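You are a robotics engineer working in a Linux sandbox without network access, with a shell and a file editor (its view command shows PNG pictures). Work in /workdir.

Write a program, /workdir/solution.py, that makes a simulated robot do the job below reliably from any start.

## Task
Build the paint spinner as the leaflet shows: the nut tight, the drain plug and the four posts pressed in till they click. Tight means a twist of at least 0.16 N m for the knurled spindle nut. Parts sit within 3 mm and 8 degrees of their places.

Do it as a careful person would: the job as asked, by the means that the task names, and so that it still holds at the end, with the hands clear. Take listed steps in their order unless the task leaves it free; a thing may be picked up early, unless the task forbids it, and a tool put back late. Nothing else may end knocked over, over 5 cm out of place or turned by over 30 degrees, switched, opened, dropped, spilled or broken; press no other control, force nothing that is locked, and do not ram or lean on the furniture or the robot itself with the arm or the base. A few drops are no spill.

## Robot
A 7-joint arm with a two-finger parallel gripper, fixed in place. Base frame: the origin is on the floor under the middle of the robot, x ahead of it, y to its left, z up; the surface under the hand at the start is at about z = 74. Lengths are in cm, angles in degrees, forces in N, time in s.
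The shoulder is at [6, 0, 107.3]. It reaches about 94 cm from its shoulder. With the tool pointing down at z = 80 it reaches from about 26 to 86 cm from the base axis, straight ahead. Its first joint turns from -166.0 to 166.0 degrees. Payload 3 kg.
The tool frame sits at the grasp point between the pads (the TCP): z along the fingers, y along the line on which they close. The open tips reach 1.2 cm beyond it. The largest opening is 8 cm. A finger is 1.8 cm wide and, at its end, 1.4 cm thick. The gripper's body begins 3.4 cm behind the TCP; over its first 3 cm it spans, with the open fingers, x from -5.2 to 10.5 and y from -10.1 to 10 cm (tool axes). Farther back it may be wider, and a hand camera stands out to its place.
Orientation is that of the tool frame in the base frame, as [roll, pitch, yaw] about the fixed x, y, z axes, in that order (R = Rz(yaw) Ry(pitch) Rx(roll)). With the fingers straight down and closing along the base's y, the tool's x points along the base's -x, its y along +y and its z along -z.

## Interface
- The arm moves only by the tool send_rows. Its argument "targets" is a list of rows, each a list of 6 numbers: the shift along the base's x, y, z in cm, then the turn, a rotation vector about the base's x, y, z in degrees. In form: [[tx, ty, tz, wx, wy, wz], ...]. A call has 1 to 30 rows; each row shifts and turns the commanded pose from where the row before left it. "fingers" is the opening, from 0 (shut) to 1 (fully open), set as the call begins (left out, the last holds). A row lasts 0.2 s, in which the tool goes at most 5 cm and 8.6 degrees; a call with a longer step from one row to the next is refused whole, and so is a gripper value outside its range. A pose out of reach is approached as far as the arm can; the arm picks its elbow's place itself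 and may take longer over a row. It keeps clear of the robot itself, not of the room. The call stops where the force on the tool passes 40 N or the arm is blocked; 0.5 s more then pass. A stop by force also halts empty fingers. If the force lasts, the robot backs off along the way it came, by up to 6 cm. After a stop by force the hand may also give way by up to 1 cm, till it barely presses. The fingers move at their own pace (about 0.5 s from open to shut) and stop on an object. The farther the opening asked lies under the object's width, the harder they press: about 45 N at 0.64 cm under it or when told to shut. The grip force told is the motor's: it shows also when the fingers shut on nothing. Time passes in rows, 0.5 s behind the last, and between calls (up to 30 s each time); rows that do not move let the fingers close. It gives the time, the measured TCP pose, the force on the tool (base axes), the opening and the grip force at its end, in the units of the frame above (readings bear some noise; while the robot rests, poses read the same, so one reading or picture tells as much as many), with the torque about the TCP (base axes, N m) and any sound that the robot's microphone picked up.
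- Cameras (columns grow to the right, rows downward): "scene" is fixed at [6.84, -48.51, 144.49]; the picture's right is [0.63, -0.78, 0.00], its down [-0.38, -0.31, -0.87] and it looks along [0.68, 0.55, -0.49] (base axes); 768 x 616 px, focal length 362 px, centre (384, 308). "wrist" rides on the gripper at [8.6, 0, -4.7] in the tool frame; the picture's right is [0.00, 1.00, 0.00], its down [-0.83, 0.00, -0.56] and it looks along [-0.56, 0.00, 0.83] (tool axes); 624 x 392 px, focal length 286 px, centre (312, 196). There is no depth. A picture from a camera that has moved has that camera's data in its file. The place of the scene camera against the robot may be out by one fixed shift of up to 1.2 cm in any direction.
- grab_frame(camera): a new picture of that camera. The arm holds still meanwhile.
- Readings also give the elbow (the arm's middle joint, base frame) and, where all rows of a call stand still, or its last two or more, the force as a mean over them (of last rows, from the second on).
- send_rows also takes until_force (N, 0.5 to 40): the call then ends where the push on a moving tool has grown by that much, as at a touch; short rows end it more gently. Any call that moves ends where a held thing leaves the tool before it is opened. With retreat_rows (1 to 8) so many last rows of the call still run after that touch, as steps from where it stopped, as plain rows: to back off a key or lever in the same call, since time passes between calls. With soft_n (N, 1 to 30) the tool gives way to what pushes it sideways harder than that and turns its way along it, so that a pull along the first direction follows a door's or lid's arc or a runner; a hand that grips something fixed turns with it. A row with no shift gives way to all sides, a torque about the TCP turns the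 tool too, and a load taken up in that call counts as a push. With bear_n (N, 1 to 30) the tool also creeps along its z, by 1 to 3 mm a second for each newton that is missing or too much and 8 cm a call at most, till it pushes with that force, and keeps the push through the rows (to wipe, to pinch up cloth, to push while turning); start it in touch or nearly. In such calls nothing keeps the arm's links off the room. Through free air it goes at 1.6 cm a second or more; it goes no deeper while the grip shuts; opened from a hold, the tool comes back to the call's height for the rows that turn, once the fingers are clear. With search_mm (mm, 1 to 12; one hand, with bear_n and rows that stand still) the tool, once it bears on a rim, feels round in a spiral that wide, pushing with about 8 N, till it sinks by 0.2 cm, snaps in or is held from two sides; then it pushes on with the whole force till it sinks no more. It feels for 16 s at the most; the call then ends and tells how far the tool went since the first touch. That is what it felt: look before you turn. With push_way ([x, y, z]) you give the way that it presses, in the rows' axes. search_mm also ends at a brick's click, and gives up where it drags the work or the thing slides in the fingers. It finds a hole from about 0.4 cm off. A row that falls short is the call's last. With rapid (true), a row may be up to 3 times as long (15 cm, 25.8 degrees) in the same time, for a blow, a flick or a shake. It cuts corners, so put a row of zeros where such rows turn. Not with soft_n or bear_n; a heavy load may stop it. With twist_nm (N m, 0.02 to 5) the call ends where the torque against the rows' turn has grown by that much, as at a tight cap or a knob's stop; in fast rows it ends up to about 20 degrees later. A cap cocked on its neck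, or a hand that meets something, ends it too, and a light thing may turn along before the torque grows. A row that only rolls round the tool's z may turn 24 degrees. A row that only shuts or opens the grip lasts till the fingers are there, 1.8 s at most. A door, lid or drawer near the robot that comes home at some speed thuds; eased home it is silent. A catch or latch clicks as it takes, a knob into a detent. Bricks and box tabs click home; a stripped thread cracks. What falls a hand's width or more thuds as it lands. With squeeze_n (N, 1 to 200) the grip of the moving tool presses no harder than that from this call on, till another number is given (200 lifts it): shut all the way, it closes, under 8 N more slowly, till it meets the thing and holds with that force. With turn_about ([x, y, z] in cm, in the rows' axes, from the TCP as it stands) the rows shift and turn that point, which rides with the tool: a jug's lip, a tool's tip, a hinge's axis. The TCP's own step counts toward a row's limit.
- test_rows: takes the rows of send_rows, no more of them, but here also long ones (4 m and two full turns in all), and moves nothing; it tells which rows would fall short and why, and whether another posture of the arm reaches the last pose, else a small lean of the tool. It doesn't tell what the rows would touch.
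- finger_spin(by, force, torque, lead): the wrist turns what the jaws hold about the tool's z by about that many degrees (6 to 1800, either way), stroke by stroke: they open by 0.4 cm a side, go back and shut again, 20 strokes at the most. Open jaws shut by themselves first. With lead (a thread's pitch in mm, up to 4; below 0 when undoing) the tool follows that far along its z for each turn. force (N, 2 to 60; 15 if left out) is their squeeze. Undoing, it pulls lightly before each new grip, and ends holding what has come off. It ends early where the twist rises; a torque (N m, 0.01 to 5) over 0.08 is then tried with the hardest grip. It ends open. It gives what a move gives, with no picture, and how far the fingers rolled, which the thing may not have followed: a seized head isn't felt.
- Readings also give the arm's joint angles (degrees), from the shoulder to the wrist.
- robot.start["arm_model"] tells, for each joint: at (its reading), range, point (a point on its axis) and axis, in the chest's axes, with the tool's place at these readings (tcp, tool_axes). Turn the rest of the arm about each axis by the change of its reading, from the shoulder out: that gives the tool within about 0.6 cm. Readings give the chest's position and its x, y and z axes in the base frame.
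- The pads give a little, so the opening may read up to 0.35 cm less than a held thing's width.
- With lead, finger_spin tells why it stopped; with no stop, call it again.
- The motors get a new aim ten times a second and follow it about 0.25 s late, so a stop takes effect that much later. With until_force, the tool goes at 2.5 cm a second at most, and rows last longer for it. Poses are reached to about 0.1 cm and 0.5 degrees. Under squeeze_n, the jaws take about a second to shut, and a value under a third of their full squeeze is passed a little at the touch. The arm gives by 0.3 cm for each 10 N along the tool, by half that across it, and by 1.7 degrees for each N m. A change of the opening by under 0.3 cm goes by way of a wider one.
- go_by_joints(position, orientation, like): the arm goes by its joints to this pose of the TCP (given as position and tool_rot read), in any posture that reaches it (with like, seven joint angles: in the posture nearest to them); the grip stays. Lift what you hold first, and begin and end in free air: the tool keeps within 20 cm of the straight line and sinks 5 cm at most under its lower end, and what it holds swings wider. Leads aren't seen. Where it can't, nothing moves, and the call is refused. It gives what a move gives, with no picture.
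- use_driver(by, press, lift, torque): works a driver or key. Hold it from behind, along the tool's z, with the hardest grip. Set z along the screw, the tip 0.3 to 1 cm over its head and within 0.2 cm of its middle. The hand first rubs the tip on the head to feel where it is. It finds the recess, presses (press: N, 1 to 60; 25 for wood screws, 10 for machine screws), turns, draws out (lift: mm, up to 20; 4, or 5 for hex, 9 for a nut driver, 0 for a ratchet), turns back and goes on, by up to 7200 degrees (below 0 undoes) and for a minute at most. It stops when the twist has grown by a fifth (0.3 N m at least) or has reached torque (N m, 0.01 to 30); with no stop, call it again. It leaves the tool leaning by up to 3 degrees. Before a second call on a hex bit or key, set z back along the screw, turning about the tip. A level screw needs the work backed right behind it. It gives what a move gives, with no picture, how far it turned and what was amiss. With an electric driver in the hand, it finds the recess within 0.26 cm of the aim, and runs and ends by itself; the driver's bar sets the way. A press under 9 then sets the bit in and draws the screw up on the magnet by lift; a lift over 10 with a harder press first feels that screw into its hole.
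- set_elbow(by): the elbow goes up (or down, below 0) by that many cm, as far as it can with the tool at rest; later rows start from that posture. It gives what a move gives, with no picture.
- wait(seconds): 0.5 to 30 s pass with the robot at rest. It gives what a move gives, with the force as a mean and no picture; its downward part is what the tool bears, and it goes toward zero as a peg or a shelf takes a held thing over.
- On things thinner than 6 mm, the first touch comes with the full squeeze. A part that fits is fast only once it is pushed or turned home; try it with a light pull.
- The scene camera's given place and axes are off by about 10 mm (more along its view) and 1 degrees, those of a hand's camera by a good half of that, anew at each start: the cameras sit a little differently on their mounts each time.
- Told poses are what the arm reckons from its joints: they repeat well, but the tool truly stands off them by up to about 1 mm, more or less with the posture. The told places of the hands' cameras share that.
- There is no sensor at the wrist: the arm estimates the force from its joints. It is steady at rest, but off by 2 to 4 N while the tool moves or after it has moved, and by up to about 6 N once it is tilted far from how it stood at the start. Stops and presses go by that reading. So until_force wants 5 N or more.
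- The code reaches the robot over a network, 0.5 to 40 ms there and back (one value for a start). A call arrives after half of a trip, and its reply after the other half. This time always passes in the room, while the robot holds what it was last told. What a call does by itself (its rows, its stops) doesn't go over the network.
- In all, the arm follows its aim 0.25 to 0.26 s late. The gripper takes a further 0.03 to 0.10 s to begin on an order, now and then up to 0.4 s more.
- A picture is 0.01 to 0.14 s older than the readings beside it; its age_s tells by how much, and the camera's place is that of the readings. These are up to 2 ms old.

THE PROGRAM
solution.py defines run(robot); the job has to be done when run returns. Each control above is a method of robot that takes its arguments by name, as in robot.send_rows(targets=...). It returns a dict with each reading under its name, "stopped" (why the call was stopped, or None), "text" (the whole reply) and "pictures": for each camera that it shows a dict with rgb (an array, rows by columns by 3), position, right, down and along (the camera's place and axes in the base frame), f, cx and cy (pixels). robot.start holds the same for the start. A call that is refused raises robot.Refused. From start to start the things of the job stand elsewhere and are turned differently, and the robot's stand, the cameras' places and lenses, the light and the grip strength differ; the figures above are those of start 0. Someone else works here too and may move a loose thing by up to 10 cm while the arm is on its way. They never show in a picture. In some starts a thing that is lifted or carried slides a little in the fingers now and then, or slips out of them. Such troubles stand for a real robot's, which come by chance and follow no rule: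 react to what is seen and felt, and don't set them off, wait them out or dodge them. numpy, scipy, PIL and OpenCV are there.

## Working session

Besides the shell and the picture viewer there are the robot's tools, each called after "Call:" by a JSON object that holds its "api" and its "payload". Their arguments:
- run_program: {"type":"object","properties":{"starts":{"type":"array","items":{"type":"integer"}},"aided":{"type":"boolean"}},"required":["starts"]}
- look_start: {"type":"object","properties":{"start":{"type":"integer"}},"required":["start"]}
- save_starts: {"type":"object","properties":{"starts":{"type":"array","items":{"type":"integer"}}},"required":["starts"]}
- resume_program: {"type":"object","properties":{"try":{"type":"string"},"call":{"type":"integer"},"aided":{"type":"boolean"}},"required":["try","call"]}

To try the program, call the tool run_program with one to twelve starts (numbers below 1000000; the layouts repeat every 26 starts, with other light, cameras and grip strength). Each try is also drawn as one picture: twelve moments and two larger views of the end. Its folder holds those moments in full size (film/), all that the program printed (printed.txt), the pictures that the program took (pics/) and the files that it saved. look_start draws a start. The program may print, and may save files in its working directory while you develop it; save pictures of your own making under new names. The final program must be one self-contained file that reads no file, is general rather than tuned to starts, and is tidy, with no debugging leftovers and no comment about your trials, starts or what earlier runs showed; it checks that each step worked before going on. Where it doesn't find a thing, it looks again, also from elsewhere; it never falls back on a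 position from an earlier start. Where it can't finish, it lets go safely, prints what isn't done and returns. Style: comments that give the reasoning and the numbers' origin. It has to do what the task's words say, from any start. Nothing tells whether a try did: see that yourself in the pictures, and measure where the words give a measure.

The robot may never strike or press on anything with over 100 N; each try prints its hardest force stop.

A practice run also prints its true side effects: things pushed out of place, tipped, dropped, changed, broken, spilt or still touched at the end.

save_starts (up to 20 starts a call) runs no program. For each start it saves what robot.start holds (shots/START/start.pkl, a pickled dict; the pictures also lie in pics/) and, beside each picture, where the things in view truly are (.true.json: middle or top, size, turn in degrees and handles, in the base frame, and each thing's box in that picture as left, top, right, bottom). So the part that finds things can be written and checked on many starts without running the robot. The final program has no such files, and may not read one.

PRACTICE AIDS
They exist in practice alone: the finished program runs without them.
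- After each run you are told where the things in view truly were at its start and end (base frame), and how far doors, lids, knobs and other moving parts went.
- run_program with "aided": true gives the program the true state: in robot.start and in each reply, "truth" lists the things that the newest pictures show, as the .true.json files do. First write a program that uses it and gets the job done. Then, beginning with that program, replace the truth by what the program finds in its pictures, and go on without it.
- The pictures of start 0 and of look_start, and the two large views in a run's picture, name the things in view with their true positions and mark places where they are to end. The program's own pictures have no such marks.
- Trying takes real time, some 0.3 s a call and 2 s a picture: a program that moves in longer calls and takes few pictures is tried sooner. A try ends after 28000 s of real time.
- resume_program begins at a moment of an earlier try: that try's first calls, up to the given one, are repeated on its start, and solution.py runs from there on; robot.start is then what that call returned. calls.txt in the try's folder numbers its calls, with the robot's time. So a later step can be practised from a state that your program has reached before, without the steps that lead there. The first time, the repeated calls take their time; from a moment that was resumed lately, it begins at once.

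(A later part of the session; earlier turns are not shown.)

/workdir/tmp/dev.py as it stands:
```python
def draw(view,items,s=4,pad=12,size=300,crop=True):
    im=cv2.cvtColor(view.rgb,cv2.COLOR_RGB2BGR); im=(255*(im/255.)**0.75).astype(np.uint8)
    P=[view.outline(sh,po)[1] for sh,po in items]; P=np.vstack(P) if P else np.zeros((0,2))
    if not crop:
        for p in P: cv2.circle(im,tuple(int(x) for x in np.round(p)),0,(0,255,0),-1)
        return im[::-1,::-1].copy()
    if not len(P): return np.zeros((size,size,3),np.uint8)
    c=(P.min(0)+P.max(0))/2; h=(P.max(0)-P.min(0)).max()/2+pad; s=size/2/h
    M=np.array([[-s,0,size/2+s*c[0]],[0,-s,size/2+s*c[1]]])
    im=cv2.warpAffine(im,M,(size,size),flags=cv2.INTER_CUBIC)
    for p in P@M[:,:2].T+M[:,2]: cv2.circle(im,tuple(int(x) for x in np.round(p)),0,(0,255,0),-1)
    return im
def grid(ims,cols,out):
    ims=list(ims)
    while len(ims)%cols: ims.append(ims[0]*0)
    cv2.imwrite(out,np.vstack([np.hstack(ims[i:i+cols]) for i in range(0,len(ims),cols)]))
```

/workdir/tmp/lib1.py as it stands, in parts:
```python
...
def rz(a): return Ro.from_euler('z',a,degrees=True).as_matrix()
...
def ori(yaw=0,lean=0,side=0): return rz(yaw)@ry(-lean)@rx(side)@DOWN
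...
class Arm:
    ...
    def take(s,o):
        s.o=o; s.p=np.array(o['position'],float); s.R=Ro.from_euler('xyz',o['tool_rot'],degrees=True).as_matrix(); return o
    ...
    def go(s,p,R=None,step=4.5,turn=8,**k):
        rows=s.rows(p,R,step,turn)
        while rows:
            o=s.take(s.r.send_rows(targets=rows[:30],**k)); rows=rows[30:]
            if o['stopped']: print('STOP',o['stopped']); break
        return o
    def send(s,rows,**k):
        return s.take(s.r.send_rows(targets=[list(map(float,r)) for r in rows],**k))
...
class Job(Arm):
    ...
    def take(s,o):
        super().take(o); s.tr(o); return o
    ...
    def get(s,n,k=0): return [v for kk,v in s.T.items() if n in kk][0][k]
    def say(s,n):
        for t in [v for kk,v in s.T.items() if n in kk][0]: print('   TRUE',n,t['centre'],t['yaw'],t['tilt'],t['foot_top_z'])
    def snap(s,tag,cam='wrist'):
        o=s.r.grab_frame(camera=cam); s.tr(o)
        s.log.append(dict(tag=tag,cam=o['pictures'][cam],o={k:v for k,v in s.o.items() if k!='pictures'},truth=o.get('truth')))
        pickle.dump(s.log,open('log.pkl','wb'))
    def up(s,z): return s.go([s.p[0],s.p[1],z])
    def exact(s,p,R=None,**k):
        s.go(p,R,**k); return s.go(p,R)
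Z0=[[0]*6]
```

```bash
cd /workdir; cat runs/*_start17/printed.txt
```

```text
close clock=7.8 posit=[41.41, 37.25, 77.53] tool_=[-180.0, -0.4, -89.9] force=[-0.6, 0.3, -2.3] mean =[-1.16, 0.35, -2.0] torqu=[-0.09, -0.08, 0.22] grip_=0.38 finge=27.2
   TRUE bowl [53.2, 37.0, 76.5] -108.0 0 [74.0, 79.0]
lift clock=8.9 posit=[41.42, 37.2, 80.53] tool_=[179.3, -0.1, -90.0] force=[0.1, 0.5, -5.3] torqu=[-0.16, 0.4, -0.02] grip_=0.38 finge=26.9
   TRUE bowl [53.2, 36.9, 79.2] -109.0 1 [76.4, 82.0]
wait clock=11.4 posit=[41.38, 37.2, 80.55] tool_=[179.9, -0.2, -90.0] force=[-0.2, -0.1, -5.2] mean =[-0.07, 0.09, -5.17] torqu=[0.0, 0.43, -0.01] grip_=0.38 finge=27.4
   TRUE bowl [53.2, 36.9, 79.4] -109.0 1 [76.7, 82.0]
over clock=18.1 posit=[57.09, 8.06, 94.94] tool_=[-180.0, 0.1, -89.9] force=[-0.4, 0.1, -3.8] torqu=[-0.2, 0.35, 0.07] grip_=0.38 finge=27.4
   TRUE bowl [68.9, 7.7, 93.8] -109.0 1 [91.0, 96.5]
down clock=22.6 posit=[57.06, 8.05, 85.07] tool_=[-180.0, 0.1, -89.9] force=[1.0, 1.6, -4.5] torqu=[-0.18, 0.53, 0.1] grip_=0.38 finge=27.2
   TRUE bowl [68.9, 7.7, 83.9] -109.0 1 [81.1, 86.6]
   TRUE bowl [69.0, 7.9, 83.9] -109.0 1 [81.1, 86.6]
dn clock=24.8 posit=[57.12, 8.31, 84.58] tool_=[179.8, -0.1, -90.4] force=[1.7, 0.0, -4.5] torqu=[-0.14, 0.49, 0.02] grip_=0.38 finge=26.4
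   TRUE bowl [68.9, 7.9, 83.3] -109.0 1 [80.6, 86.1]
dn clock=25.5 posit=[57.23, 8.34, 84.11] tool_=[179.9, -0.1, -90.4] force=[1.4, 0.8, -5.3] torqu=[0.03, 0.6, 0.14] grip_=0.38 finge=27.0
   TRUE bowl [69.0, 7.9, 82.9] -109.0 1 [80.2, 85.6]
dn clock=26.2 posit=[57.17, 8.37, 83.58] tool_=[179.8, -0.2, -90.4] force=[0.5, -0.1, -4.2] torqu=[0.01, 0.48, 0.03] grip_=0.38 finge=27.0
   TRUE bowl [68.9, 7.9, 82.4] -109.0 1 [79.6, 85.1]
dn clock=26.9 posit=[57.23, 8.35, 83.07] tool_=[179.8, -0.2, -90.4] force=[0.8, 1.1, -5.0] torqu=[-0.19, 0.48, 0.12] grip_=0.38 finge=27.2
   TRUE bowl [69.0, 7.9, 81.9] -109.0 1 [79.2, 84.6]
dn clock=27.6 posit=[57.19, 8.35, 82.57] tool_=[179.8, -0.2, -90.4] force=[1.1, 1.4, -3.7] torqu=[-0.21, 0.51, 0.09] grip_=0.38 finge=26.9
   TRUE bowl [69.0, 7.9, 81.4] -109.0 1 [78.7, 84.1]
dn clock=28.3 posit=[57.19, 8.32, 82.11] tool_=[179.9, -0.1, -90.4] force=[1.1, 0.5, -5.5] torqu=[-0.13, 0.58, 0.13] grip_=0.38 finge=26.9
   TRUE bowl [69.0, 7.9, 80.9] -109.0 1 [78.2, 83.6]
dn clock=29.0 posit=[57.16, 8.34, 81.59] tool_=[179.8, -0.1, -90.4] force=[1.8, 1.1, -4.2] torqu=[-0.1, 0.55, 0.05] grip_=0.38 finge=27.4
   TRUE bowl [68.9, 7.9, 80.4] -109.0 1 [77.7, 83.1]
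dn clock=29.7 posit=[57.14, 8.35, 81.08] tool_=[179.8, -0.1, -90.3] force=[2.5, 1.7, -4.1] torqu=[-0.12, 0.5, -0.01] grip_=0.38 finge=27.3
   TRUE bowl [68.9, 8.0, 79.9] -109.0 1 [77.1, 82.6]
dn clock=30.4 posit=[57.16, 8.33, 80.6] tool_=[179.9, -0.1, -90.4] force=[0.7, -0.4, -3.3] torqu=[-0.07, 0.48, 0.07] grip_=0.38 finge=27.1
   TRUE bowl [69.0, 7.9, 79.4] -109.0 1 [76.7, 82.1]
dn clock=31.1 posit=[57.18, 8.31, 80.05] tool_=[179.8, -0.2, -90.4] force=[0.1, 0.7, -4.3] torqu=[-0.18, 0.34, 0.06] grip_=0.38 finge=27.4
   TRUE bowl [69.0, 7.9, 78.8] -109.0 1 [76.1, 81.6]
dn clock=31.8 posit=[57.19, 8.3, 79.63] tool_=[-179.9, -0.2, -90.4] force=[-1.0, -0.2, -2.4] torqu=[-0.04, 0.19, 0.1] grip_=0.38 finge=27.0
   TRUE bowl [69.0, 7.9, 78.5] -109.0 0 [76.0, 81.1]
dn stopp=stopped in row 1: the force on the tool changed by as much as was asked; the commanded pose now lies on the row's line, as far along as the tool got clock=32.9 posit=[57.25, 8.39, 79.54] tool_=[-179.7, -0.2, -90.5] force=[0.2, -0.2, -1.8] torqu=[-0.15, 0.19, 0.01] grip_=0.38 finge=26.5 stopp=the force on the tool changed by as much as was asked; the commanded pose now lies on the row's line, as far along as the tool got
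   TRUE bowl [69.1, 7.9, 78.5] -109.0 0 [76.0, 81.0]
done
```

View /workdir/tmp/a.png

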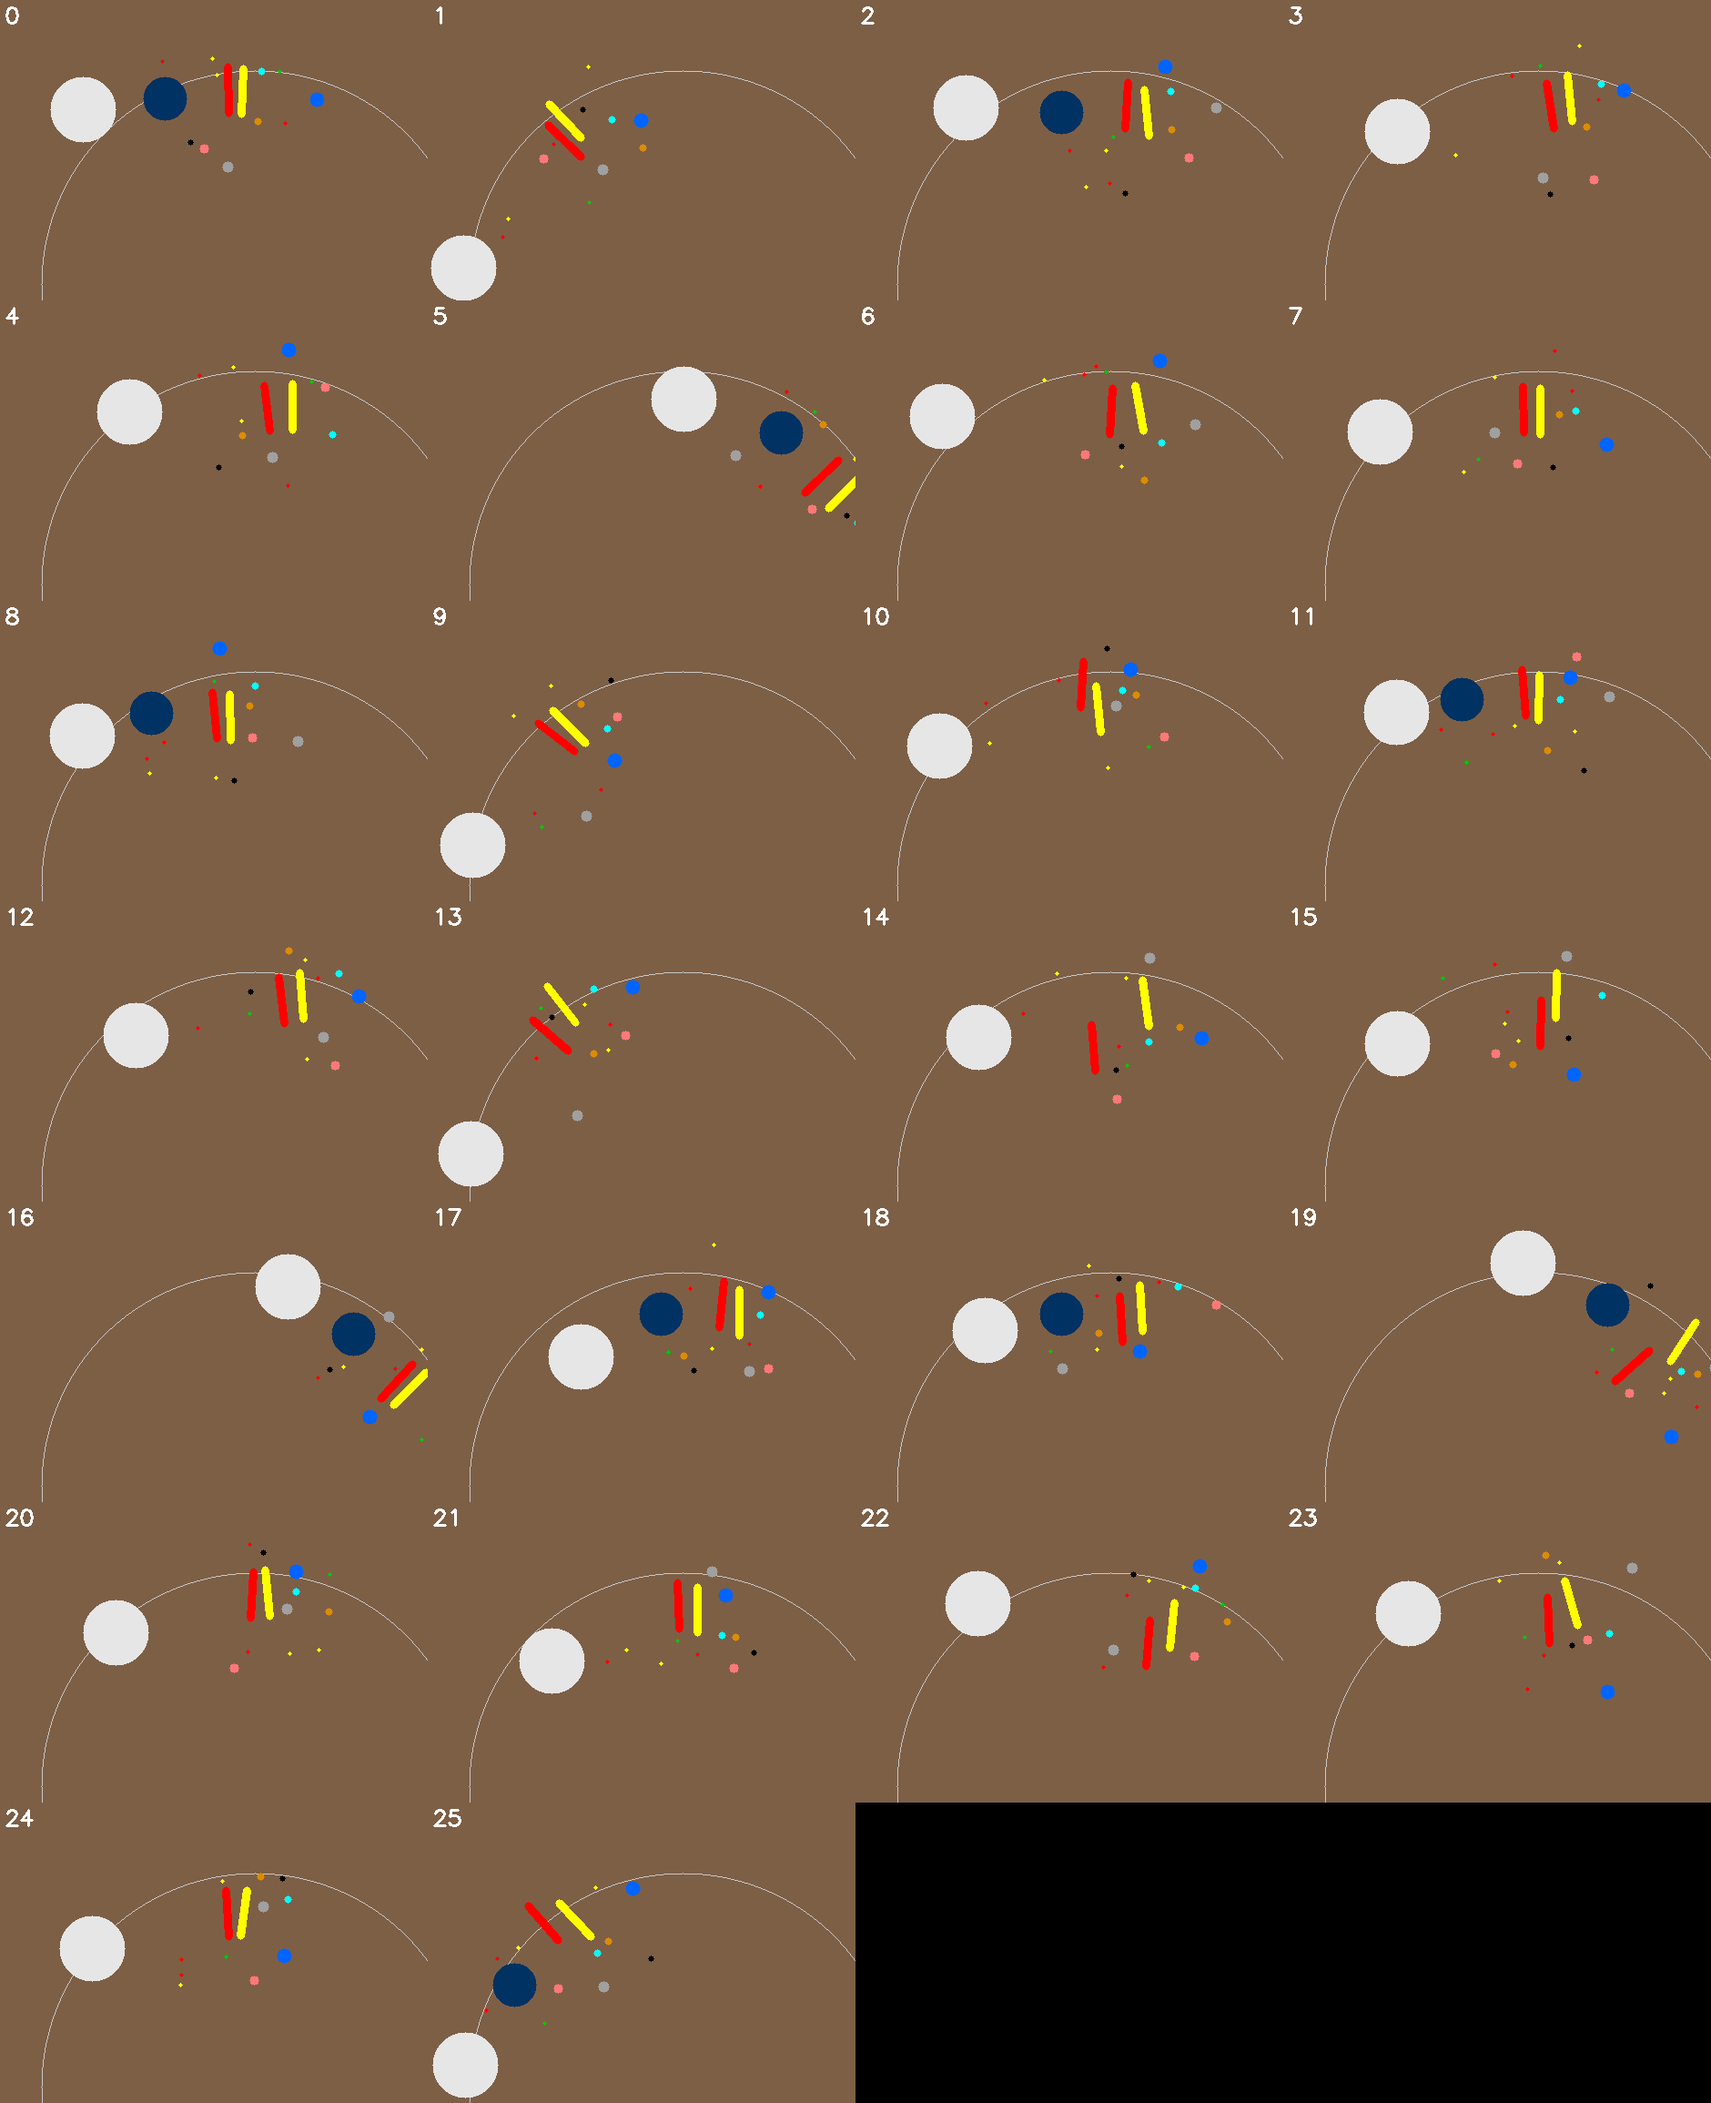

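```bash
cd /workdir; cat >> tmp/lib1.py <<'E'
_print=print
def print(*a):
    with open('out.txt','a') as f: _print(*a,file=f)
def brief(tag,o):
    std=('text','truth','pictures','chest position','chest axes','elbow','joint angles',"joints allow a turn about the tool's z of",'arm_model','clock','position','tool_rot','force','torque','grip_width','finger_force')
    print(tag,o['clock'],o['position'],o['tool_rot'],'F',o['force'],'T',o['torque'],'w',o['grip_width'],o['finger_force'],' '.join(f'{k[:30]}={str(v)[:150]}' for k,v in o.items() if k not in std and v is not None and not k.startswith('stopped in')))
E
cat tmp/lib1.py > solution.py; cat >> solution.py <<'E'
def run(robot):
    a=Job(robot); a.snap('s','scene')
    F=np.array([69,8.08,0])
    brief('open',a.send(Z0*2,fingers=0.4)); a.up(95)
    def pick(n,z,w,yaw=0,k=0):
        a.snap('s','scene'); P=np.array(a.get(n,k)['centre'])+[0,.08,0]; R=ori(yaw)
        a.go([*P[:2],95],R,fingers=w/8); a.exact([*P[:2],z+3],R); a.exact([*P[:2],z],R)
        brief('close '+n,a.send(Z0*3,fingers=0)); a.go(a.p+[0,0,3],R,step=1);a.snap('held '+n); a.say(n); a.go([*a.p[:2],95],R)
    pick('plug',76.2,3.5)
    b=a.get('bowl'); H=np.array([69,8.08,0])+rz(b['yaw']-90)@[9.4,0,0]; R=ori(b['yaw']+90)
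    a.go([*H[:2],95],R); a.exact([*H[:2],80],R); a.snap('over drain'); a.say('plug');print(H)
    brief('touch',a.go(a.p+[0,0,-1.2],R,step=.3,until_force=6)); a.say('plug')
    brief('search',a.send(Z0*3,bear_n=20,search_mm=4)); a.say('plug'); a.snap('in'); a.say('bowl')
    brief('open',a.send(Z0*2,fingers=0.33)); a.up(95)
    for n,z,w,h in (('sleeve',75.4,3.5,80),('bearing',75.3,4.5,81.5),('shield',75.3,7,82.5),('hub',75.6,5,83.8)):
        pick(n,z,w,-20 if n=='shield' else 0); R=ori(0)
        a.go([*F[:2],95],R); a.exact([*F[:2],89.4+z-74],R); a.snap('over '+n); a.say(n)
        o=a.go([*F[:2],max(86,h+z-74)],R,step=.4,until_force=6); brief('down',o); a.say(n)
        if o['stopped']:
            brief('search',a.send(Z0*3,bear_n=8,search_mm=4)); a.say(n)
        brief('open',a.send(Z0*2,fingers=w/8)); a.up(91); a.snap('after '+n); a.say(n);a.up(95)
    _print('done')
E
```

```text
(no output)
```

Call:
{"api": "resume_program", "payload": {"try": "005_start17", "call": 29, "aided": true}}

```text
start 17: the program ran to its end; ended at 143 s after 99 calls; force stops 0; side effects: none; picture: runs/006_start17/film.png
truly, at the start (base frame, cm): splash bowl middle [53.2, 37.2, 76.5], turned -107.0 degrees; spacer sleeve middle [48.1, -4.2, 74.7], turned 83.0 degrees; ball bearing middle [48.7, -31.5, 74.5], turned 96.0 degrees; paint shield middle [77.0, -31.4, 74.6], turned -150.0 degrees; spinner hub middle [47.8, -24.5, 75.6], turned -121.0 degrees; wide washer middle [68.4, -28.6, 74.1], turned -69.0 degrees; red spinner arm middle [72.4, -14.3, 75.8], turned -5.0 degrees; yellow spinner arm middle [69.5, -20.8, 75.8], turned 0.0 degrees; drain plug middle [54.8, 5.2, 75.3], turned 65.0 degrees; red canvas post middle [57.7, -24.4,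 76.0], turned 90.0 degrees; red canvas post middle [78.1, -2.7, 76.0], turned -78.0 degrees; yellow canvas post middle [56.2, -10.8, 75.6], turned 163.0 degrees; yellow canvas post middle [94.1, -11.4, 75.6], turned -30.0 degrees; knurled spindle nut middle [53.6, -0.4, 74.7], turned -60.0 degrees; cast spinner foot middle [69.0, 8.0, 81.4], turned -90.0 degrees
truly, at the end (base frame, cm): splash bowl middle [68.9, 8.1, 78.5], turned -110.0 degrees; paint shield middle [69.0, 8.0, 83.3], turned -133.0 degrees; spinner hub middle [69.0, 8.0, 85.6], turned -121.0 degrees; wide washer middle [68.4, -28.6, 74.1], turned -69.0 degrees; red spinner arm middle [72.4, -14.3, 75.8], turned -5.0 degrees; yellow spinner arm middle [69.5, -20.8, 75.8], turned 0.0 degrees; drain plug middle [60.0, 11.2, 77.3], turned 46.0 degrees; red canvas post middle [57.7, -24.4, 76.0], turned 90.0 degrees; red canvas post middle [78.1, -2.7, 76.0], turned -78.0 degrees; yellow canvas post middle [56.2, -10.8, 75.6], turned 163.0 degrees; yellow canvas post middle [94.1, -11.4, 75.6], turned -30.0 degrees; knurled spindle nut middle [53.6, -0.4, 74.7], turned -60.0 degrees; cast spinner foot middle [69.0, 8.0, 81.4], turned -90.0 degrees; leaflet middle [96.0, 14.7, 87.3], turned -75.0 degrees
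done
```

```bash
cd /workdir; cat $(ls -d runs/* | tail -1)/out.txt
```

```text
open 34.0 [57.23, 8.37, 79.51] [-179.7, -0.2, -90.5] F [0.0, 0.1, -0.3] T [-0.04, -0.01, -0.04] w 3.18 0.1 mean force=[0.01, -0.03, -0.51]
close plug 43.1 [54.79, 5.26, 76.3] [179.8, 0.3, -179.9] F [-1.9, 0.1, 7.4] T [-0.14, -0.15, 0.04] w 1.5 27.1 mean force=[-1.82, 0.17, 7.41]
   TRUE plug [54.7, 5.3, 78.1] 65.0 1 [76.7, 79.5]
   TRUE plug [60.1, 11.2, 79.1] 46.0 0 [77.8, 80.5]
[60.11212539 11.14034065  0.        ]
touch 50.2 [60.12, 11.14, 78.77] [180.0, -0.1, 161.0] F [1.4, -0.3, -0.4] T [-0.02, 0.25, 0.05] w 1.5 27.0 
   TRUE plug [60.1, 11.2, 77.9] 46.0 0 [76.5, 79.2]
search 52.5 [60.08, 11.16, 78.13] [179.7, 0.2, 161.0] F [-0.6, 0.0, 2.8] T [0.01, 0.12, 0.03] w 1.5 26.8 stopped=stopped in row 3: it sank and bears again, or is held from two sides; the commanded pose is now the measured one mean force=[-1.19, -0.54, 8.55] the tool went since the first =[-0.08, 0.02, -0.07] heard=snap
   TRUE plug [60.0, 11.2, 77.3] 46.0 0 [75.9, 78.6]
   TRUE bowl [68.9, 8.1, 78.5] -109.0 0 [76.0, 81.0]
open 53.6 [60.08, 11.16, 78.12] [179.7, 0.2, 161.0] F [1.2, 0.7, -0.4] T [-0.02, 0.09, 0.07] w 2.61 0.1 mean force=[1.04, 0.62, -0.06]
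close sleeve 61.4 [48.15, -4.08, 75.47] [-179.9, 0.2, 179.8] F [0.5, 0.7, -1.5] T [-0.3, 0.1, 0.07] w 2.11 27.0 mean force=[0.57, 0.64, -1.42]
   TRUE sleeve [48.0, -4.1, 77.7] 82.0 0 [77.0, 78.5]
   TRUE sleeve [68.9, 8.2, 90.0] 82.0 0 [89.3, 90.8]
down 69.9 [69.02, 8.0, 86.06] [180.0, 0.0, -179.6] F [1.0, -0.3, -0.1] T [0.06, 0.13, 0.08] w 2.11 26.8 
   TRUE sleeve [68.9, 8.0, 85.4] 83.0 0 [84.6, 86.2]
open 71.0 [69.01, 7.98, 86.05] [180.0, 0.1, -179.6] F [0.5, -0.1, -0.5] T [0.16, 0.18, 0.07] w 3.52 0.1 mean force=[0.6, -0.06, -0.32]
   TRUE sleeve [69.0, 8.0, 80.9] 82.0 0 [80.2, 81.7]
close bearing 81.5 [48.73, -31.43, 75.39] [179.8, 0.0, -180.0] F [-0.9, -0.9, -0.8] T [0.09, -0.04, -0.02] w 2.9 26.6 mean force=[-1.03, -0.88, -0.93]
   TRUE bearing [48.6, -31.4, 77.5] 96.0 0 [77.0, 78.0]
   TRUE bearing [69.0, 8.1, 89.8] 96.0 0 [89.3, 90.4]
STOP stopped in row 12: the force on the tool changed by as much as was asked; the commanded pose now lies on the row's line, as far along as the tool got
down 92.2 [69.01, 8.02, 86.9] [-179.9, 0.1, 179.8] F [4.5, -2.0, -2.8] T [0.0, 0.09, -0.09] w 2.9 26.8 stopped=stopped in row 12: the force on the tool changed by as much as was asked; the commanded pose now lies on the row's line, as far along as the tool got
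   TRUE bearing [68.9, 8.0, 86.0] 96.0 1 [85.5, 86.6]
search 98.3 [68.93, 8.05, 85.42] [180.0, 0.1, 179.9] F [1.2, 0.8, -1.4] T [-0.15, 0.32, 0.08] w 2.85 26.9 stopped=stopped in row 3: it sank and bears again, or is held from two sides; the commanded pose is now the measured one mean force=[1.75, 0.48, 4.61] the tool went since the first =[-0.08, 0.03, 0.0]
   TRUE bearing [69.0, 8.1, 84.5] 103.0 0 [84.0, 85.0]
open 99.4 [68.94, 8.05, 85.42] [180.0, 0.1, 179.9] F [1.4, 1.0, -1.6] T [-0.19, 0.31, 0.12] w 4.45 0.0 mean force=[1.24, 0.9, -1.08]
   TRUE bearing [69.0, 8.0, 82.2] 103.0 0 [81.7, 82.7]
close shield 109.8 [76.94, -31.33, 75.27] [180.0, 0.3, 159.8] F [0.5, -0.5, -1.6] T [0.0, 0.18, -0.03] w 5.23 26.5 mean force=[0.39, -0.23, -1.31]
   TRUE shield [77.1, -31.4, 77.7] -150.0 1 [77.1, 78.4]
   TRUE shield [69.1, 8.0, 90.1] -130.0 0 [89.5, 90.8]
down 118.9 [68.97, 8.03, 86.22] [179.8, -0.2, 179.8] F [-1.9, -3.0, 2.9] T [0.04, 0.11, 0.03] w 5.18 25.3 
   TRUE shield [69.0, 8.0, 85.7] -134.0 5 [84.7, 86.6]
open 120.5 [68.96, 8.03, 86.21] [179.8, -0.2, 179.9] F [1.3, -0.9, -0.4] T [0.0, 0.23, 0.1] w 6.98 0.0 mean force=[1.16, -1.01, -0.24]
   TRUE shield [69.0, 8.0, 83.3] -133.0 0 [82.7, 84.0]
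close hub 129.3 [47.78, -24.41, 75.64] [179.9, 0.4, -180.0] F [-0.3, 0.2, -0.8] T [-0.07, 0.11, -0.01] w 3.73 26.8 mean force=[-0.26, 0.29, -0.9]
   TRUE hub [47.8, -24.4, 78.5] -121.0 1 [76.9, 80.1]
   TRUE hub [69.1, 8.1, 91.0] -121.0 0 [89.4, 92.5]
down 140.1 [68.98, 8.01, 86.04] [-179.7, -0.1, -179.9] F [-1.3, -1.3, -0.8] T [-0.21, 0.07, 0.06] w 3.73 26.3 
   TRUE hub [69.0, 8.0, 86.0] -121.0 1 [84.4, 87.6]
open 141.2 [69.04, 8.12, 86.06] [-179.7, -0.1, -179.9] F [0.4, 0.5, -1.2] T [-0.1, 0.11, 0.01] w 5.02 0.0 mean force=[0.03, 0.12, -0.84]
   TRUE hub [69.0, 8.0, 85.6] -121.0 0 [84.0, 87.1]
```

```bash
cd /workdir; tail -1 runs/006_start17/calls.txt; cat tmp/lib1.py > solution.py; cat >> solution.py <<'E'
def run(robot):
    a=Job(robot); a.snap('s','scene')
    F=np.array([69,8.05,0])
    def pick(n,z,w,yaw=0,k=0,touch=False):
        a.snap('s','scene'); P=np.array(a.get(n,k)['centre'])+[0,.05,0]; R=ori(yaw)
        a.go([*P[:2],95],R,fingers=w/8); a.exact([*P[:2],z+3],R); a.exact([*P[:2],z],R)
        if touch:
            for i in range(8):
                o=a.send([[0,0,-.07,0,0,0]]+Z0*2); brief('t',o)
                if o['force'][2]>3: break
        brief('close '+n,a.send(Z0*3,fingers=0)); a.go(a.p+[0,0,3],R,step=1);a.snap('held '+n); a.say(n); a.go([*a.p[:2],95],R)
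    for n,yaw,to,h in (('red spinner',-5,-31,85.6),('yellow spinner',0,59,86.4)):
        pick(n,76.3,4.2,yaw); R=ori(to)
        a.go([*F[:2],95],R); a.exact([*F[:2],88.5],R); a.snap('over '+n); a.say(n)
        o=a.go([*F[:2],h+.9],R,step=.3,until_force=6); brief('down',o); a.say(n)
        if o['stopped']:
            brief('search',a.send(Z0*3,bear_n=8,search_mm=4)); a.say(n)
        brief('open',a.send(Z0*2,fingers=.55)); a.up(91); a.snap('after '+n); a.say(n);a.up(95)
    n='washer'
    pick(n,75.45,4.2,0,touch=True); R=ori(0)
    a.go([*F[:2],95],R); a.exact([*F[:2],90.6],R); a.snap('over '+n); a.say(n)
    o=a.go([*F[:2],88.7],R,step=.3,until_force=6); brief('down',o); a.say(n)
    brief('open',a.send(Z0*2,fingers=.55)); a.up(91); a.snap('after '+n); a.say(n);a.up(95)
    n='nut'
    pick(n,75.4,4.2,0); R=ori(0)
    a.go([*F[:2],95],R); a.exact([*F[:2],90.8],R); a.snap('over '+n); a.say(n)
    o=a.go([*F[:2],88.7],R,step=.2,until_force=6); brief('down',o); a.say(n)
    brief('search',a.send(Z0*3,bear_n=8,search_mm=3)); a.say(n); a.snap('on')
    for k in range(12):
        o=a.take(robot.finger_spin(by=360,lead=1.25,torque=0.25)); brief('spin',o); a.say(n); a.say('red spinner')
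        if o['stopped']: break
    print(o['text'])
    a.up(91); a.snap('after '+n); a.say(n);a.up(95)
    _print('done')
E
```

```text
128 142.8 s send_rows
```

Call:
{"api": "resume_program", "payload": {"try": "006_start17", "call": 128, "aided": true}}

```text
start 17: the program ran to its end; ended at 479 s after 93 calls; force stops 1, the hardest at 40 N; side effects: none; picture: runs/007_start17/film.png
truly, at the start (base frame, cm): splash bowl middle [53.2, 37.2, 76.5], turned -107.0 degrees; spacer sleeve middle [48.1, -4.2, 74.7], turned 83.0 degrees; ball bearing middle [48.7, -31.5, 74.5], turned 96.0 degrees; paint shield middle [77.0, -31.4, 74.6], turned -150.0 degrees; spinner hub middle [47.8, -24.5, 75.6], turned -121.0 degrees; wide washer middle [68.4, -28.6, 74.1], turned -69.0 degrees; red spinner arm middle [72.4, -14.3, 75.8], turned -5.0 degrees; yellow spinner arm middle [69.5, -20.8, 75.8], turned 0.0 degrees; drain plug middle [54.8, 5.2, 75.3], turned 65.0 degrees; red canvas post middle [57.7, -24.4, 76.0], turned 90.0 degrees; red canvas post middle [78.1, -2.7, 76.0], turned -78.0 degrees; yellow canvas post middle [56.2, -10.8, 75.6], turned 163.0 degrees; yellow canvas post middle [94.1, -11.4, 75.6], turned -30.0 degrees; knurled spindle nut middle [53.6, -0.4, 74.7], turned -60.0 degrees; cast spinner foot middle [69.0, 8.0, 81.4], turned -90.0 degrees
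truly, at the end (base frame, cm): splash bowl middle [68.9, 8.1, 78.5], turned -110.0 degrees; paint shield middle [69.0, 8.0, 83.3], turned -133.0 degrees; spinner hub middle [69.0, 8.0, 85.6], turned -121.0 degrees; wide washer middle [68.3, -28.6, 74.1], turned -75.0 degrees; red spinner arm middle [69.1, 8.0, 86.0], turned -31.0 degrees; yellow spinner arm middle [69.0, 8.0, 86.8], turned 59.0 degrees; drain plug middle [60.0, 11.2, 77.3], turned 46.0 degrees; red canvas post middle [57.7, -24.4, 76.0], turned 90.0 degrees; red canvas post middle [78.1, -2.7, 76.0], turned -78.0 degrees; yellow canvas post middle [56.2, -10.8, 75.6], turned 163.0 degrees; yellow canvas post middle [94.1, -11.4, 75.6], turned -30.0 degrees; knurled spindle nut middle [69.0, 8.0, 88.2], turned -56.0 degrees; cast spinner foot middle [69.0, 8.0, 81.4], turned -90.0 degrees; leaflet middle [96.0, 14.7, 87.3], turned -75.0 degrees
done
```

```bash
cd /workdir; cat $(ls -d runs/* | tail -1)/out.txt | sed 's/mean force=[^]]*]//'
```

```text
close red spinner 149.3 [72.38, -14.24, 76.28] [-179.9, 0.0, 175.1] F [-0.2, 0.7, -1.6] T [-0.06, 0.11, 0.01] w 2.74 26.9 
   TRUE red spinner [72.4, -14.3, 78.8] -5.0 0 [78.4, 79.2]
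   TRUE red spinner [69.0, 8.1, 88.0] -31.0 0 [87.5, 88.4]
down 157.0 [69.13, 7.99, 86.74] [180.0, -0.1, 149.0] F [-1.8, -0.5, 3.1] T [0.12, 0.1, 0.0] w 2.74 27.0 
   TRUE red spinner [69.1, 8.0, 86.3] -31.0 0 [85.8, 86.7]
open 158.5 [69.12, 7.98, 86.74] [-179.9, -0.1, 149.0] F [0.4, -0.8, -1.1] T [0.12, 0.08, 0.0] w 4.43 0.0 
   TRUE red spinner [69.1, 8.0, 86.0] -31.0 0 [85.6, 86.4]
close yellow spinner 166.8 [69.46, -20.77, 76.36] [179.9, -0.3, -180.0] F [0.5, -0.7, -1.8] T [-0.04, 0.14, 0.01] w 2.74 27.4 
   TRUE yellow spinner [69.5, -20.8, 78.8] 0.0 0 [78.3, 79.2]
   TRUE yellow spinner [69.1, 8.1, 88.0] 59.0 0 [87.5, 88.4]
down 174.4 [69.0, 8.06, 87.54] [-179.9, -0.1, -121.0] F [-1.8, -0.2, 3.5] T [0.11, 0.07, 0.15] w 2.74 27.8 
   TRUE yellow spinner [69.0, 8.1, 87.0] 59.0 0 [86.5, 87.4]
open 175.9 [68.99, 8.06, 87.55] [-179.9, -0.3, -121.0] F [-1.4, -1.2, -1.1] T [0.12, 0.03, 0.01] w 4.43 0.0 
   TRUE yellow spinner [69.0, 8.0, 86.8] 59.0 0 [86.4, 87.2]
t 184.2 [68.38, -28.56, 75.31] [179.8, 0.1, -179.7] F [1.1, 0.6, -2.3] T [-0.14, 0.16, -0.07] w 4.24 0.1 
t 185.3 [68.38, -28.56, 75.31] [179.8, 0.1, -179.7] F [1.0, 0.8, -2.2] T [-0.18, 0.19, -0.09] w 4.24 0.1 
t 186.4 [68.37, -28.53, 75.2] [179.8, 0.1, -179.7] F [0.5, 0.7, -1.6] T [-0.13, 0.1, 0.05] w 4.24 0.0 
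t 187.5 [68.38, -28.53, 75.17] [179.9, 0.1, -179.8] F [0.5, 0.7, 0.4] T [-0.08, 0.09, -0.06] w 4.24 0.0 
t 188.6 [68.38, -28.53, 75.17] [179.9, 0.0, -179.8] F [0.0, 0.8, 1.6] T [-0.09, 0.13, -0.03] w 4.22 0.0 
t 189.7 [68.39, -28.53, 75.17] [-180.0, 0.0, -179.8] F [-0.9, 1.3, 3.2] T [-0.14, 0.08, -0.05] w 4.22 0.0 
close washer 190.5 [68.4, -28.53, 75.17] [179.9, -0.2, -179.7] F [1.4, -0.1, -0.6] T [-0.1, 0.06, -0.02] w 3.78 0.2 stopped=stopped in row 1: the force on the tool passed its limit at 40 N (the readings are from after the stop); the commanded pose is now the measured one  stops so far=1, the hardest at 40 N
   TRUE washer [68.3, -28.6, 74.1] -75.0 0 [74.0, 74.2]
   TRUE washer [68.3, -28.6, 74.1] -75.0 0 [74.0, 74.2]
down 198.5 [69.07, 8.02, 88.66] [179.9, -0.2, 179.8] F [-0.8, 2.2, -0.4] T [-0.24, 0.01, 0.1] w 3.78 0.0 stops so far=1, the hardest at 40 N
   TRUE washer [68.3, -28.6, 74.1] -75.0 0 [74.0, 74.2]
open 199.7 [69.07, 8.02, 88.66] [179.9, -0.2, 179.8] F [-0.7, 2.0, -0.3] T [-0.23, -0.02, 0.11] w 4.37 0.1  stops so far=1, the hardest at 40 N
   TRUE washer [68.3, -28.6, 74.1] -75.0 0 [74.0, 74.2]
close nut 207.1 [53.64, -0.35, 75.41] [-179.9, -0.1, 179.9] F [1.6, -2.2, -0.4] T [0.1, 0.25, 0.02] w 2.74 27.0  stops so far=1, the hardest at 40 N
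   TRUE nut [53.6, -0.3, 77.6] -60.0 0 [76.9, 78.3]
   TRUE nut [69.0, 8.1, 90.1] -60.0 0 [89.4, 90.8]
STOP stopped in row 8: the force on the tool changed by as much as was asked; the commanded pose now lies on the row's line, as far along as the tool got
down 214.6 [68.99, 8.01, 89.69] [179.9, 0.1, 179.8] F [1.3, 1.3, -0.8] T [-0.17, 0.1, 0.03] w 2.74 27.4 stopped=stopped in row 8: the force on the tool changed by as much as was asked; the commanded pose now lies on the row's line, as far along as the tool got stops so far=1, the hardest at 40 N
   TRUE nut [69.0, 8.0, 89.0] -61.0 0 [88.3, 89.7]
search 220.2 [69.0, 8.0, 89.62] [-179.9, 0.0, -179.7] F [0.7, 1.1, 0.0] T [-0.33, -0.01, 0.0] w 2.74 27.3 stopped=stopped in row 3: it sank and bears again, or is held from two sides; the commanded pose is now the measured one  the tool went since the first =[0.05, 0.0, -0.06] stops so far=1, the hardest at 40 N
   TRUE nut [69.0, 8.0, 89.0] -61.0 0 [88.3, 89.7]
spin 247.5 [69.01, 7.92, 89.57] [179.9, -0.1, 179.8] F [0.5, 0.9, -0.6] T [-0.13, 0.03, -0.02] w 4.27 0.0  stops so far=1, the hardest at 40 N fingers rolled=360.0 strokes=4
   TRUE nut [69.0, 8.0, 88.8] -61.0 0 [88.1, 89.5]
   TRUE red spinner [69.1, 8.0, 86.0] -31.0 0 [85.6, 86.4]
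spin 275.7 [68.96, 8.0, 89.48] [179.6, 0.1, 179.9] F [1.3, -2.0, -2.4] T [0.15, 0.14, -0.03] w 4.27 0.0  stops so far=1, the hardest at 40 N fingers rolled=360.0 strokes=4
   TRUE nut [69.0, 8.0, 88.7] -61.0 0 [88.0, 89.4]
   TRUE red spinner [69.1, 8.0, 86.0] -31.0 0 [85.6, 86.4]
spin 303.7 [68.97, 8.02, 89.39] [179.5, -0.3, 179.4] F [-0.3, 1.1, -1.7] T [-0.14, -0.03, -0.06] w 4.27 0.1  stops so far=1, the hardest at 40 N fingers rolled=360.0 strokes=4
   TRUE nut [69.0, 8.0, 88.6] -60.0 0 [87.9, 89.3]
   TRUE red spinner [69.1, 8.0, 86.0] -31.0 0 [85.6, 86.4]
spin 331.6 [68.96, 8.0, 89.27] [179.4, -0.5, 179.1] F [0.8, 0.1, -2.5] T [-0.07, 0.06, 0.09] w 4.26 0.1  stops so far=1, the hardest at 40 N fingers rolled=360.0 strokes=4
   TRUE nut [69.0, 8.0, 88.5] -59.0 0 [87.8, 89.2]
   TRUE red spinner [69.1, 8.0, 86.0] -31.0 0 [85.6, 86.4]
spin 359.6 [68.98, 7.98, 89.19] [179.3, -0.5, 178.9] F [2.1, 0.8, -0.4] T [-0.17, 0.32, 0.06] w 4.26 0.1  stops so far=1, the hardest at 40 N fingers rolled=360.0 strokes=4
   TRUE nut [69.0, 8.0, 88.3] -57.0 0 [87.6, 89.0]
   TRUE red spinner [69.1, 8.0, 86.0] -31.0 0 [85.6, 86.4]
spin 387.9 [68.94, 8.0, 89.04] [179.0, -0.5, 179.2] F [0.2, -1.9, -0.2] T [0.13, 0.19, -0.02] w 4.29 0.0  stops so far=1, the hardest at 40 N fingers rolled=360.0 strokes=4
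   TRUE nut [69.0, 8.0, 88.2] -45.0 0 [87.5, 88.9]
   TRUE red spinner [69.1, 8.0, 86.0] -31.0 0 [85.6, 86.4]
spin 419.4 [68.91, 8.0, 89.07] [179.0, -1.1, 179.1] F [0.2, 0.8, -0.7] T [-0.16, 0.07, -0.13] w 4.22 0.0  stops so far=1, the hardest at 40 N fingers rolled=360.0 strokes=4
   TRUE nut [69.0, 8.0, 88.2] -52.0 0 [87.5, 88.9]
   TRUE red spinner [69.1, 8.0, 86.0] -31.0 0 [85.6, 86.4]
spin 450.9 [68.97, 8.0, 89.02] [178.7, -0.7, 179.0] F [1.2, 0.0, -2.3] T [0.12, 0.36, 0.04] w 4.22 0.1  stops so far=1, the hardest at 40 N fingers rolled=360.0 strokes=4
   TRUE nut [69.0, 8.0, 88.2] -52.0 0 [87.5, 88.9]
   TRUE red spinner [69.1, 8.0, 86.0] -31.0 0 [85.6, 86.4]
spin 477.9 [68.96, 7.99, 89.06] [179.2, 0.3, -160.8] F [1.4, -0.5, -2.8] T [-0.02, 0.22, -0.07] w 4.27 0.1 stopped=the twist at the wrist rose to the torque asked for  stops so far=1, the hardest at 40 N fingers rolled=156.0 strokes=4
   TRUE nut [69.0, 8.0, 88.2] -56.0 0 [87.5, 88.9]
   TRUE red spinner [69.1, 8.0, 86.0] -31.0 0 [85.6, 86.4]
clock: 477.9
position: [68.96, 7.99, 89.06]
tool_rot: [179.2, 0.3, -160.8]
force: [1.4, -0.5, -2.8]
mean force: [1.21, -0.42, -2.38]
torque: [-0.02, 0.22, -0.07]
grip_width: 4.27
finger_force: 0.1
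joint angles: [2.4, 27.7, 5.0, 108.2, -2.1, 44.1, -10.9]
elbow: [27.9, 1.6, 131.5]
chest position: [-0.0, -0.0, 107.28]
chest axes: [[1.0, 0.0, 0.0], [0.0, 1.0, 0.0], [0.0, 0.0, 1.0]]
stops so far: 1, the hardest at 40 N
fingers rolled: 156.0
strokes: 4
stopped: the twist at the wrist rose to the torque asked for
   TRUE nut [69.0, 8.0, 88.2] -56.0 0 [87.5, 88.9]
```

```bash
cd /workdir
sed -i "s/'torque','grip_width','finger_force')/'torque','grip_width','finger_force','mean force','stops so far')/; s/str(v)\[:150\]/str(v)[:70]/" tmp/lib1.py
cat tmp/lib1.py > solution.py; cat >> solution.py <<'E'
def run(robot):
    a=Job(robot); a.snap('s','scene')
    n='washer'; R=ori(0)
    P=np.array(a.get(n)['centre'])
    a.go([*P[:2],95],R,fingers=.5)
    for z,sq,w in ((75.27,6,3.6),(75.22,6,3.6),(75.17,6,3.6),(75.22,15,3.6),(75.22,200,3.6),(75.3,200,3.6),(75.1,6,3.6)):
        P=np.array(a.get(n)['centre'])+[0,.05,0]
        a.go([*P[:2],77],R,fingers=w/8); a.exact([*P[:2],75.6],R); a.exact([*P[:2],z],R)
        print('---',z,sq,w,a.p)
        brief('close',a.send(Z0*6,fingers=0,squeeze_n=sq))
        brief('lift',a.go(a.p+[0,0,1.5],R,step=.5)); a.snap('held'); a.say(n)
        brief('hard',a.send(Z0*4,fingers=0,squeeze_n=20)); a.say(n)
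        a.go(a.p-[0,0,1.4],R,step=.5); a.send(Z0*2,fingers=.5); a.up(77); a.say(n)
    _print('done')
E
```

```text
(no output)
```

Call:
{"api": "resume_program", "payload": {"try": "006_start17", "call": 128, "aided": true}}

```text
start 17: the program ran to its end; ended at 225 s after 86 calls; force stops 1, the hardest at 40 N; side effects: none; picture: runs/008_start17/film.png
truly, at the start (base frame, cm): splash bowl middle [53.2, 37.2, 76.5], turned -107.0 degrees; spacer sleeve middle [48.1, -4.2, 74.7], turned 83.0 degrees; ball bearing middle [48.7, -31.5, 74.5], turned 96.0 degrees; paint shield middle [77.0, -31.4, 74.6], turned -150.0 degrees; spinner hub middle [47.8, -24.5, 75.6], turned -121.0 degrees; wide washer middle [68.4, -28.6, 74.1], turned -69.0 degrees; red spinner arm middle [72.4, -14.3, 75.8], turned -5.0 degrees; yellow spinner arm middle [69.5, -20.8, 75.8], turned 0.0 degrees; drain plug middle [54.8, 5.2, 75.3], turned 65.0 degrees; red canvas post middle [57.7, -24.4, 76.0], turned 90.0 degrees; red canvas post middle [78.1, -2.7, 76.0], turned -78.0 degrees; yellow canvas post middle [56.2, -10.8, 75.6], turned 163.0 degrees; yellow canvas post middle [94.1, -11.4, 75.6], turned -30.0 degrees; knurled spindle nut middle [53.6, -0.4, 74.7], turned -60.0 degrees; cast spinner foot middle [69.0, 8.0, 81.4], turned -90.0 degrees
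truly, at the end (base frame, cm): splash bowl middle [68.9, 8.1, 78.5], turned -110.0 degrees; paint shield middle [69.0, 8.0, 83.3], turned -133.0 degrees; spinner hub middle [69.0, 8.0, 85.6], turned -121.0 degrees; wide washer middle [68.3, -28.0, 74.1], turned -75.0 degrees; red spinner arm middle [72.4, -14.3, 75.8], turned -5.0 degrees; yellow spinner arm middle [69.5, -20.8, 75.8], turned 0.0 degrees; red canvas post middle [57.7, -24.4, 76.0], turned 90.0 degrees; red canvas post middle [78.1, -2.7, 76.0], turned -78.0 degrees; yellow canvas post middle [56.2, -10.8, 75.6], turned 163.0 degrees; knurled spindle nut middle [53.6, -0.4, 74.7], turned -60.0 degrees; cast spinner foot middle [69.0, 8.0, 81.4], turned -90.0 degrees
done
```

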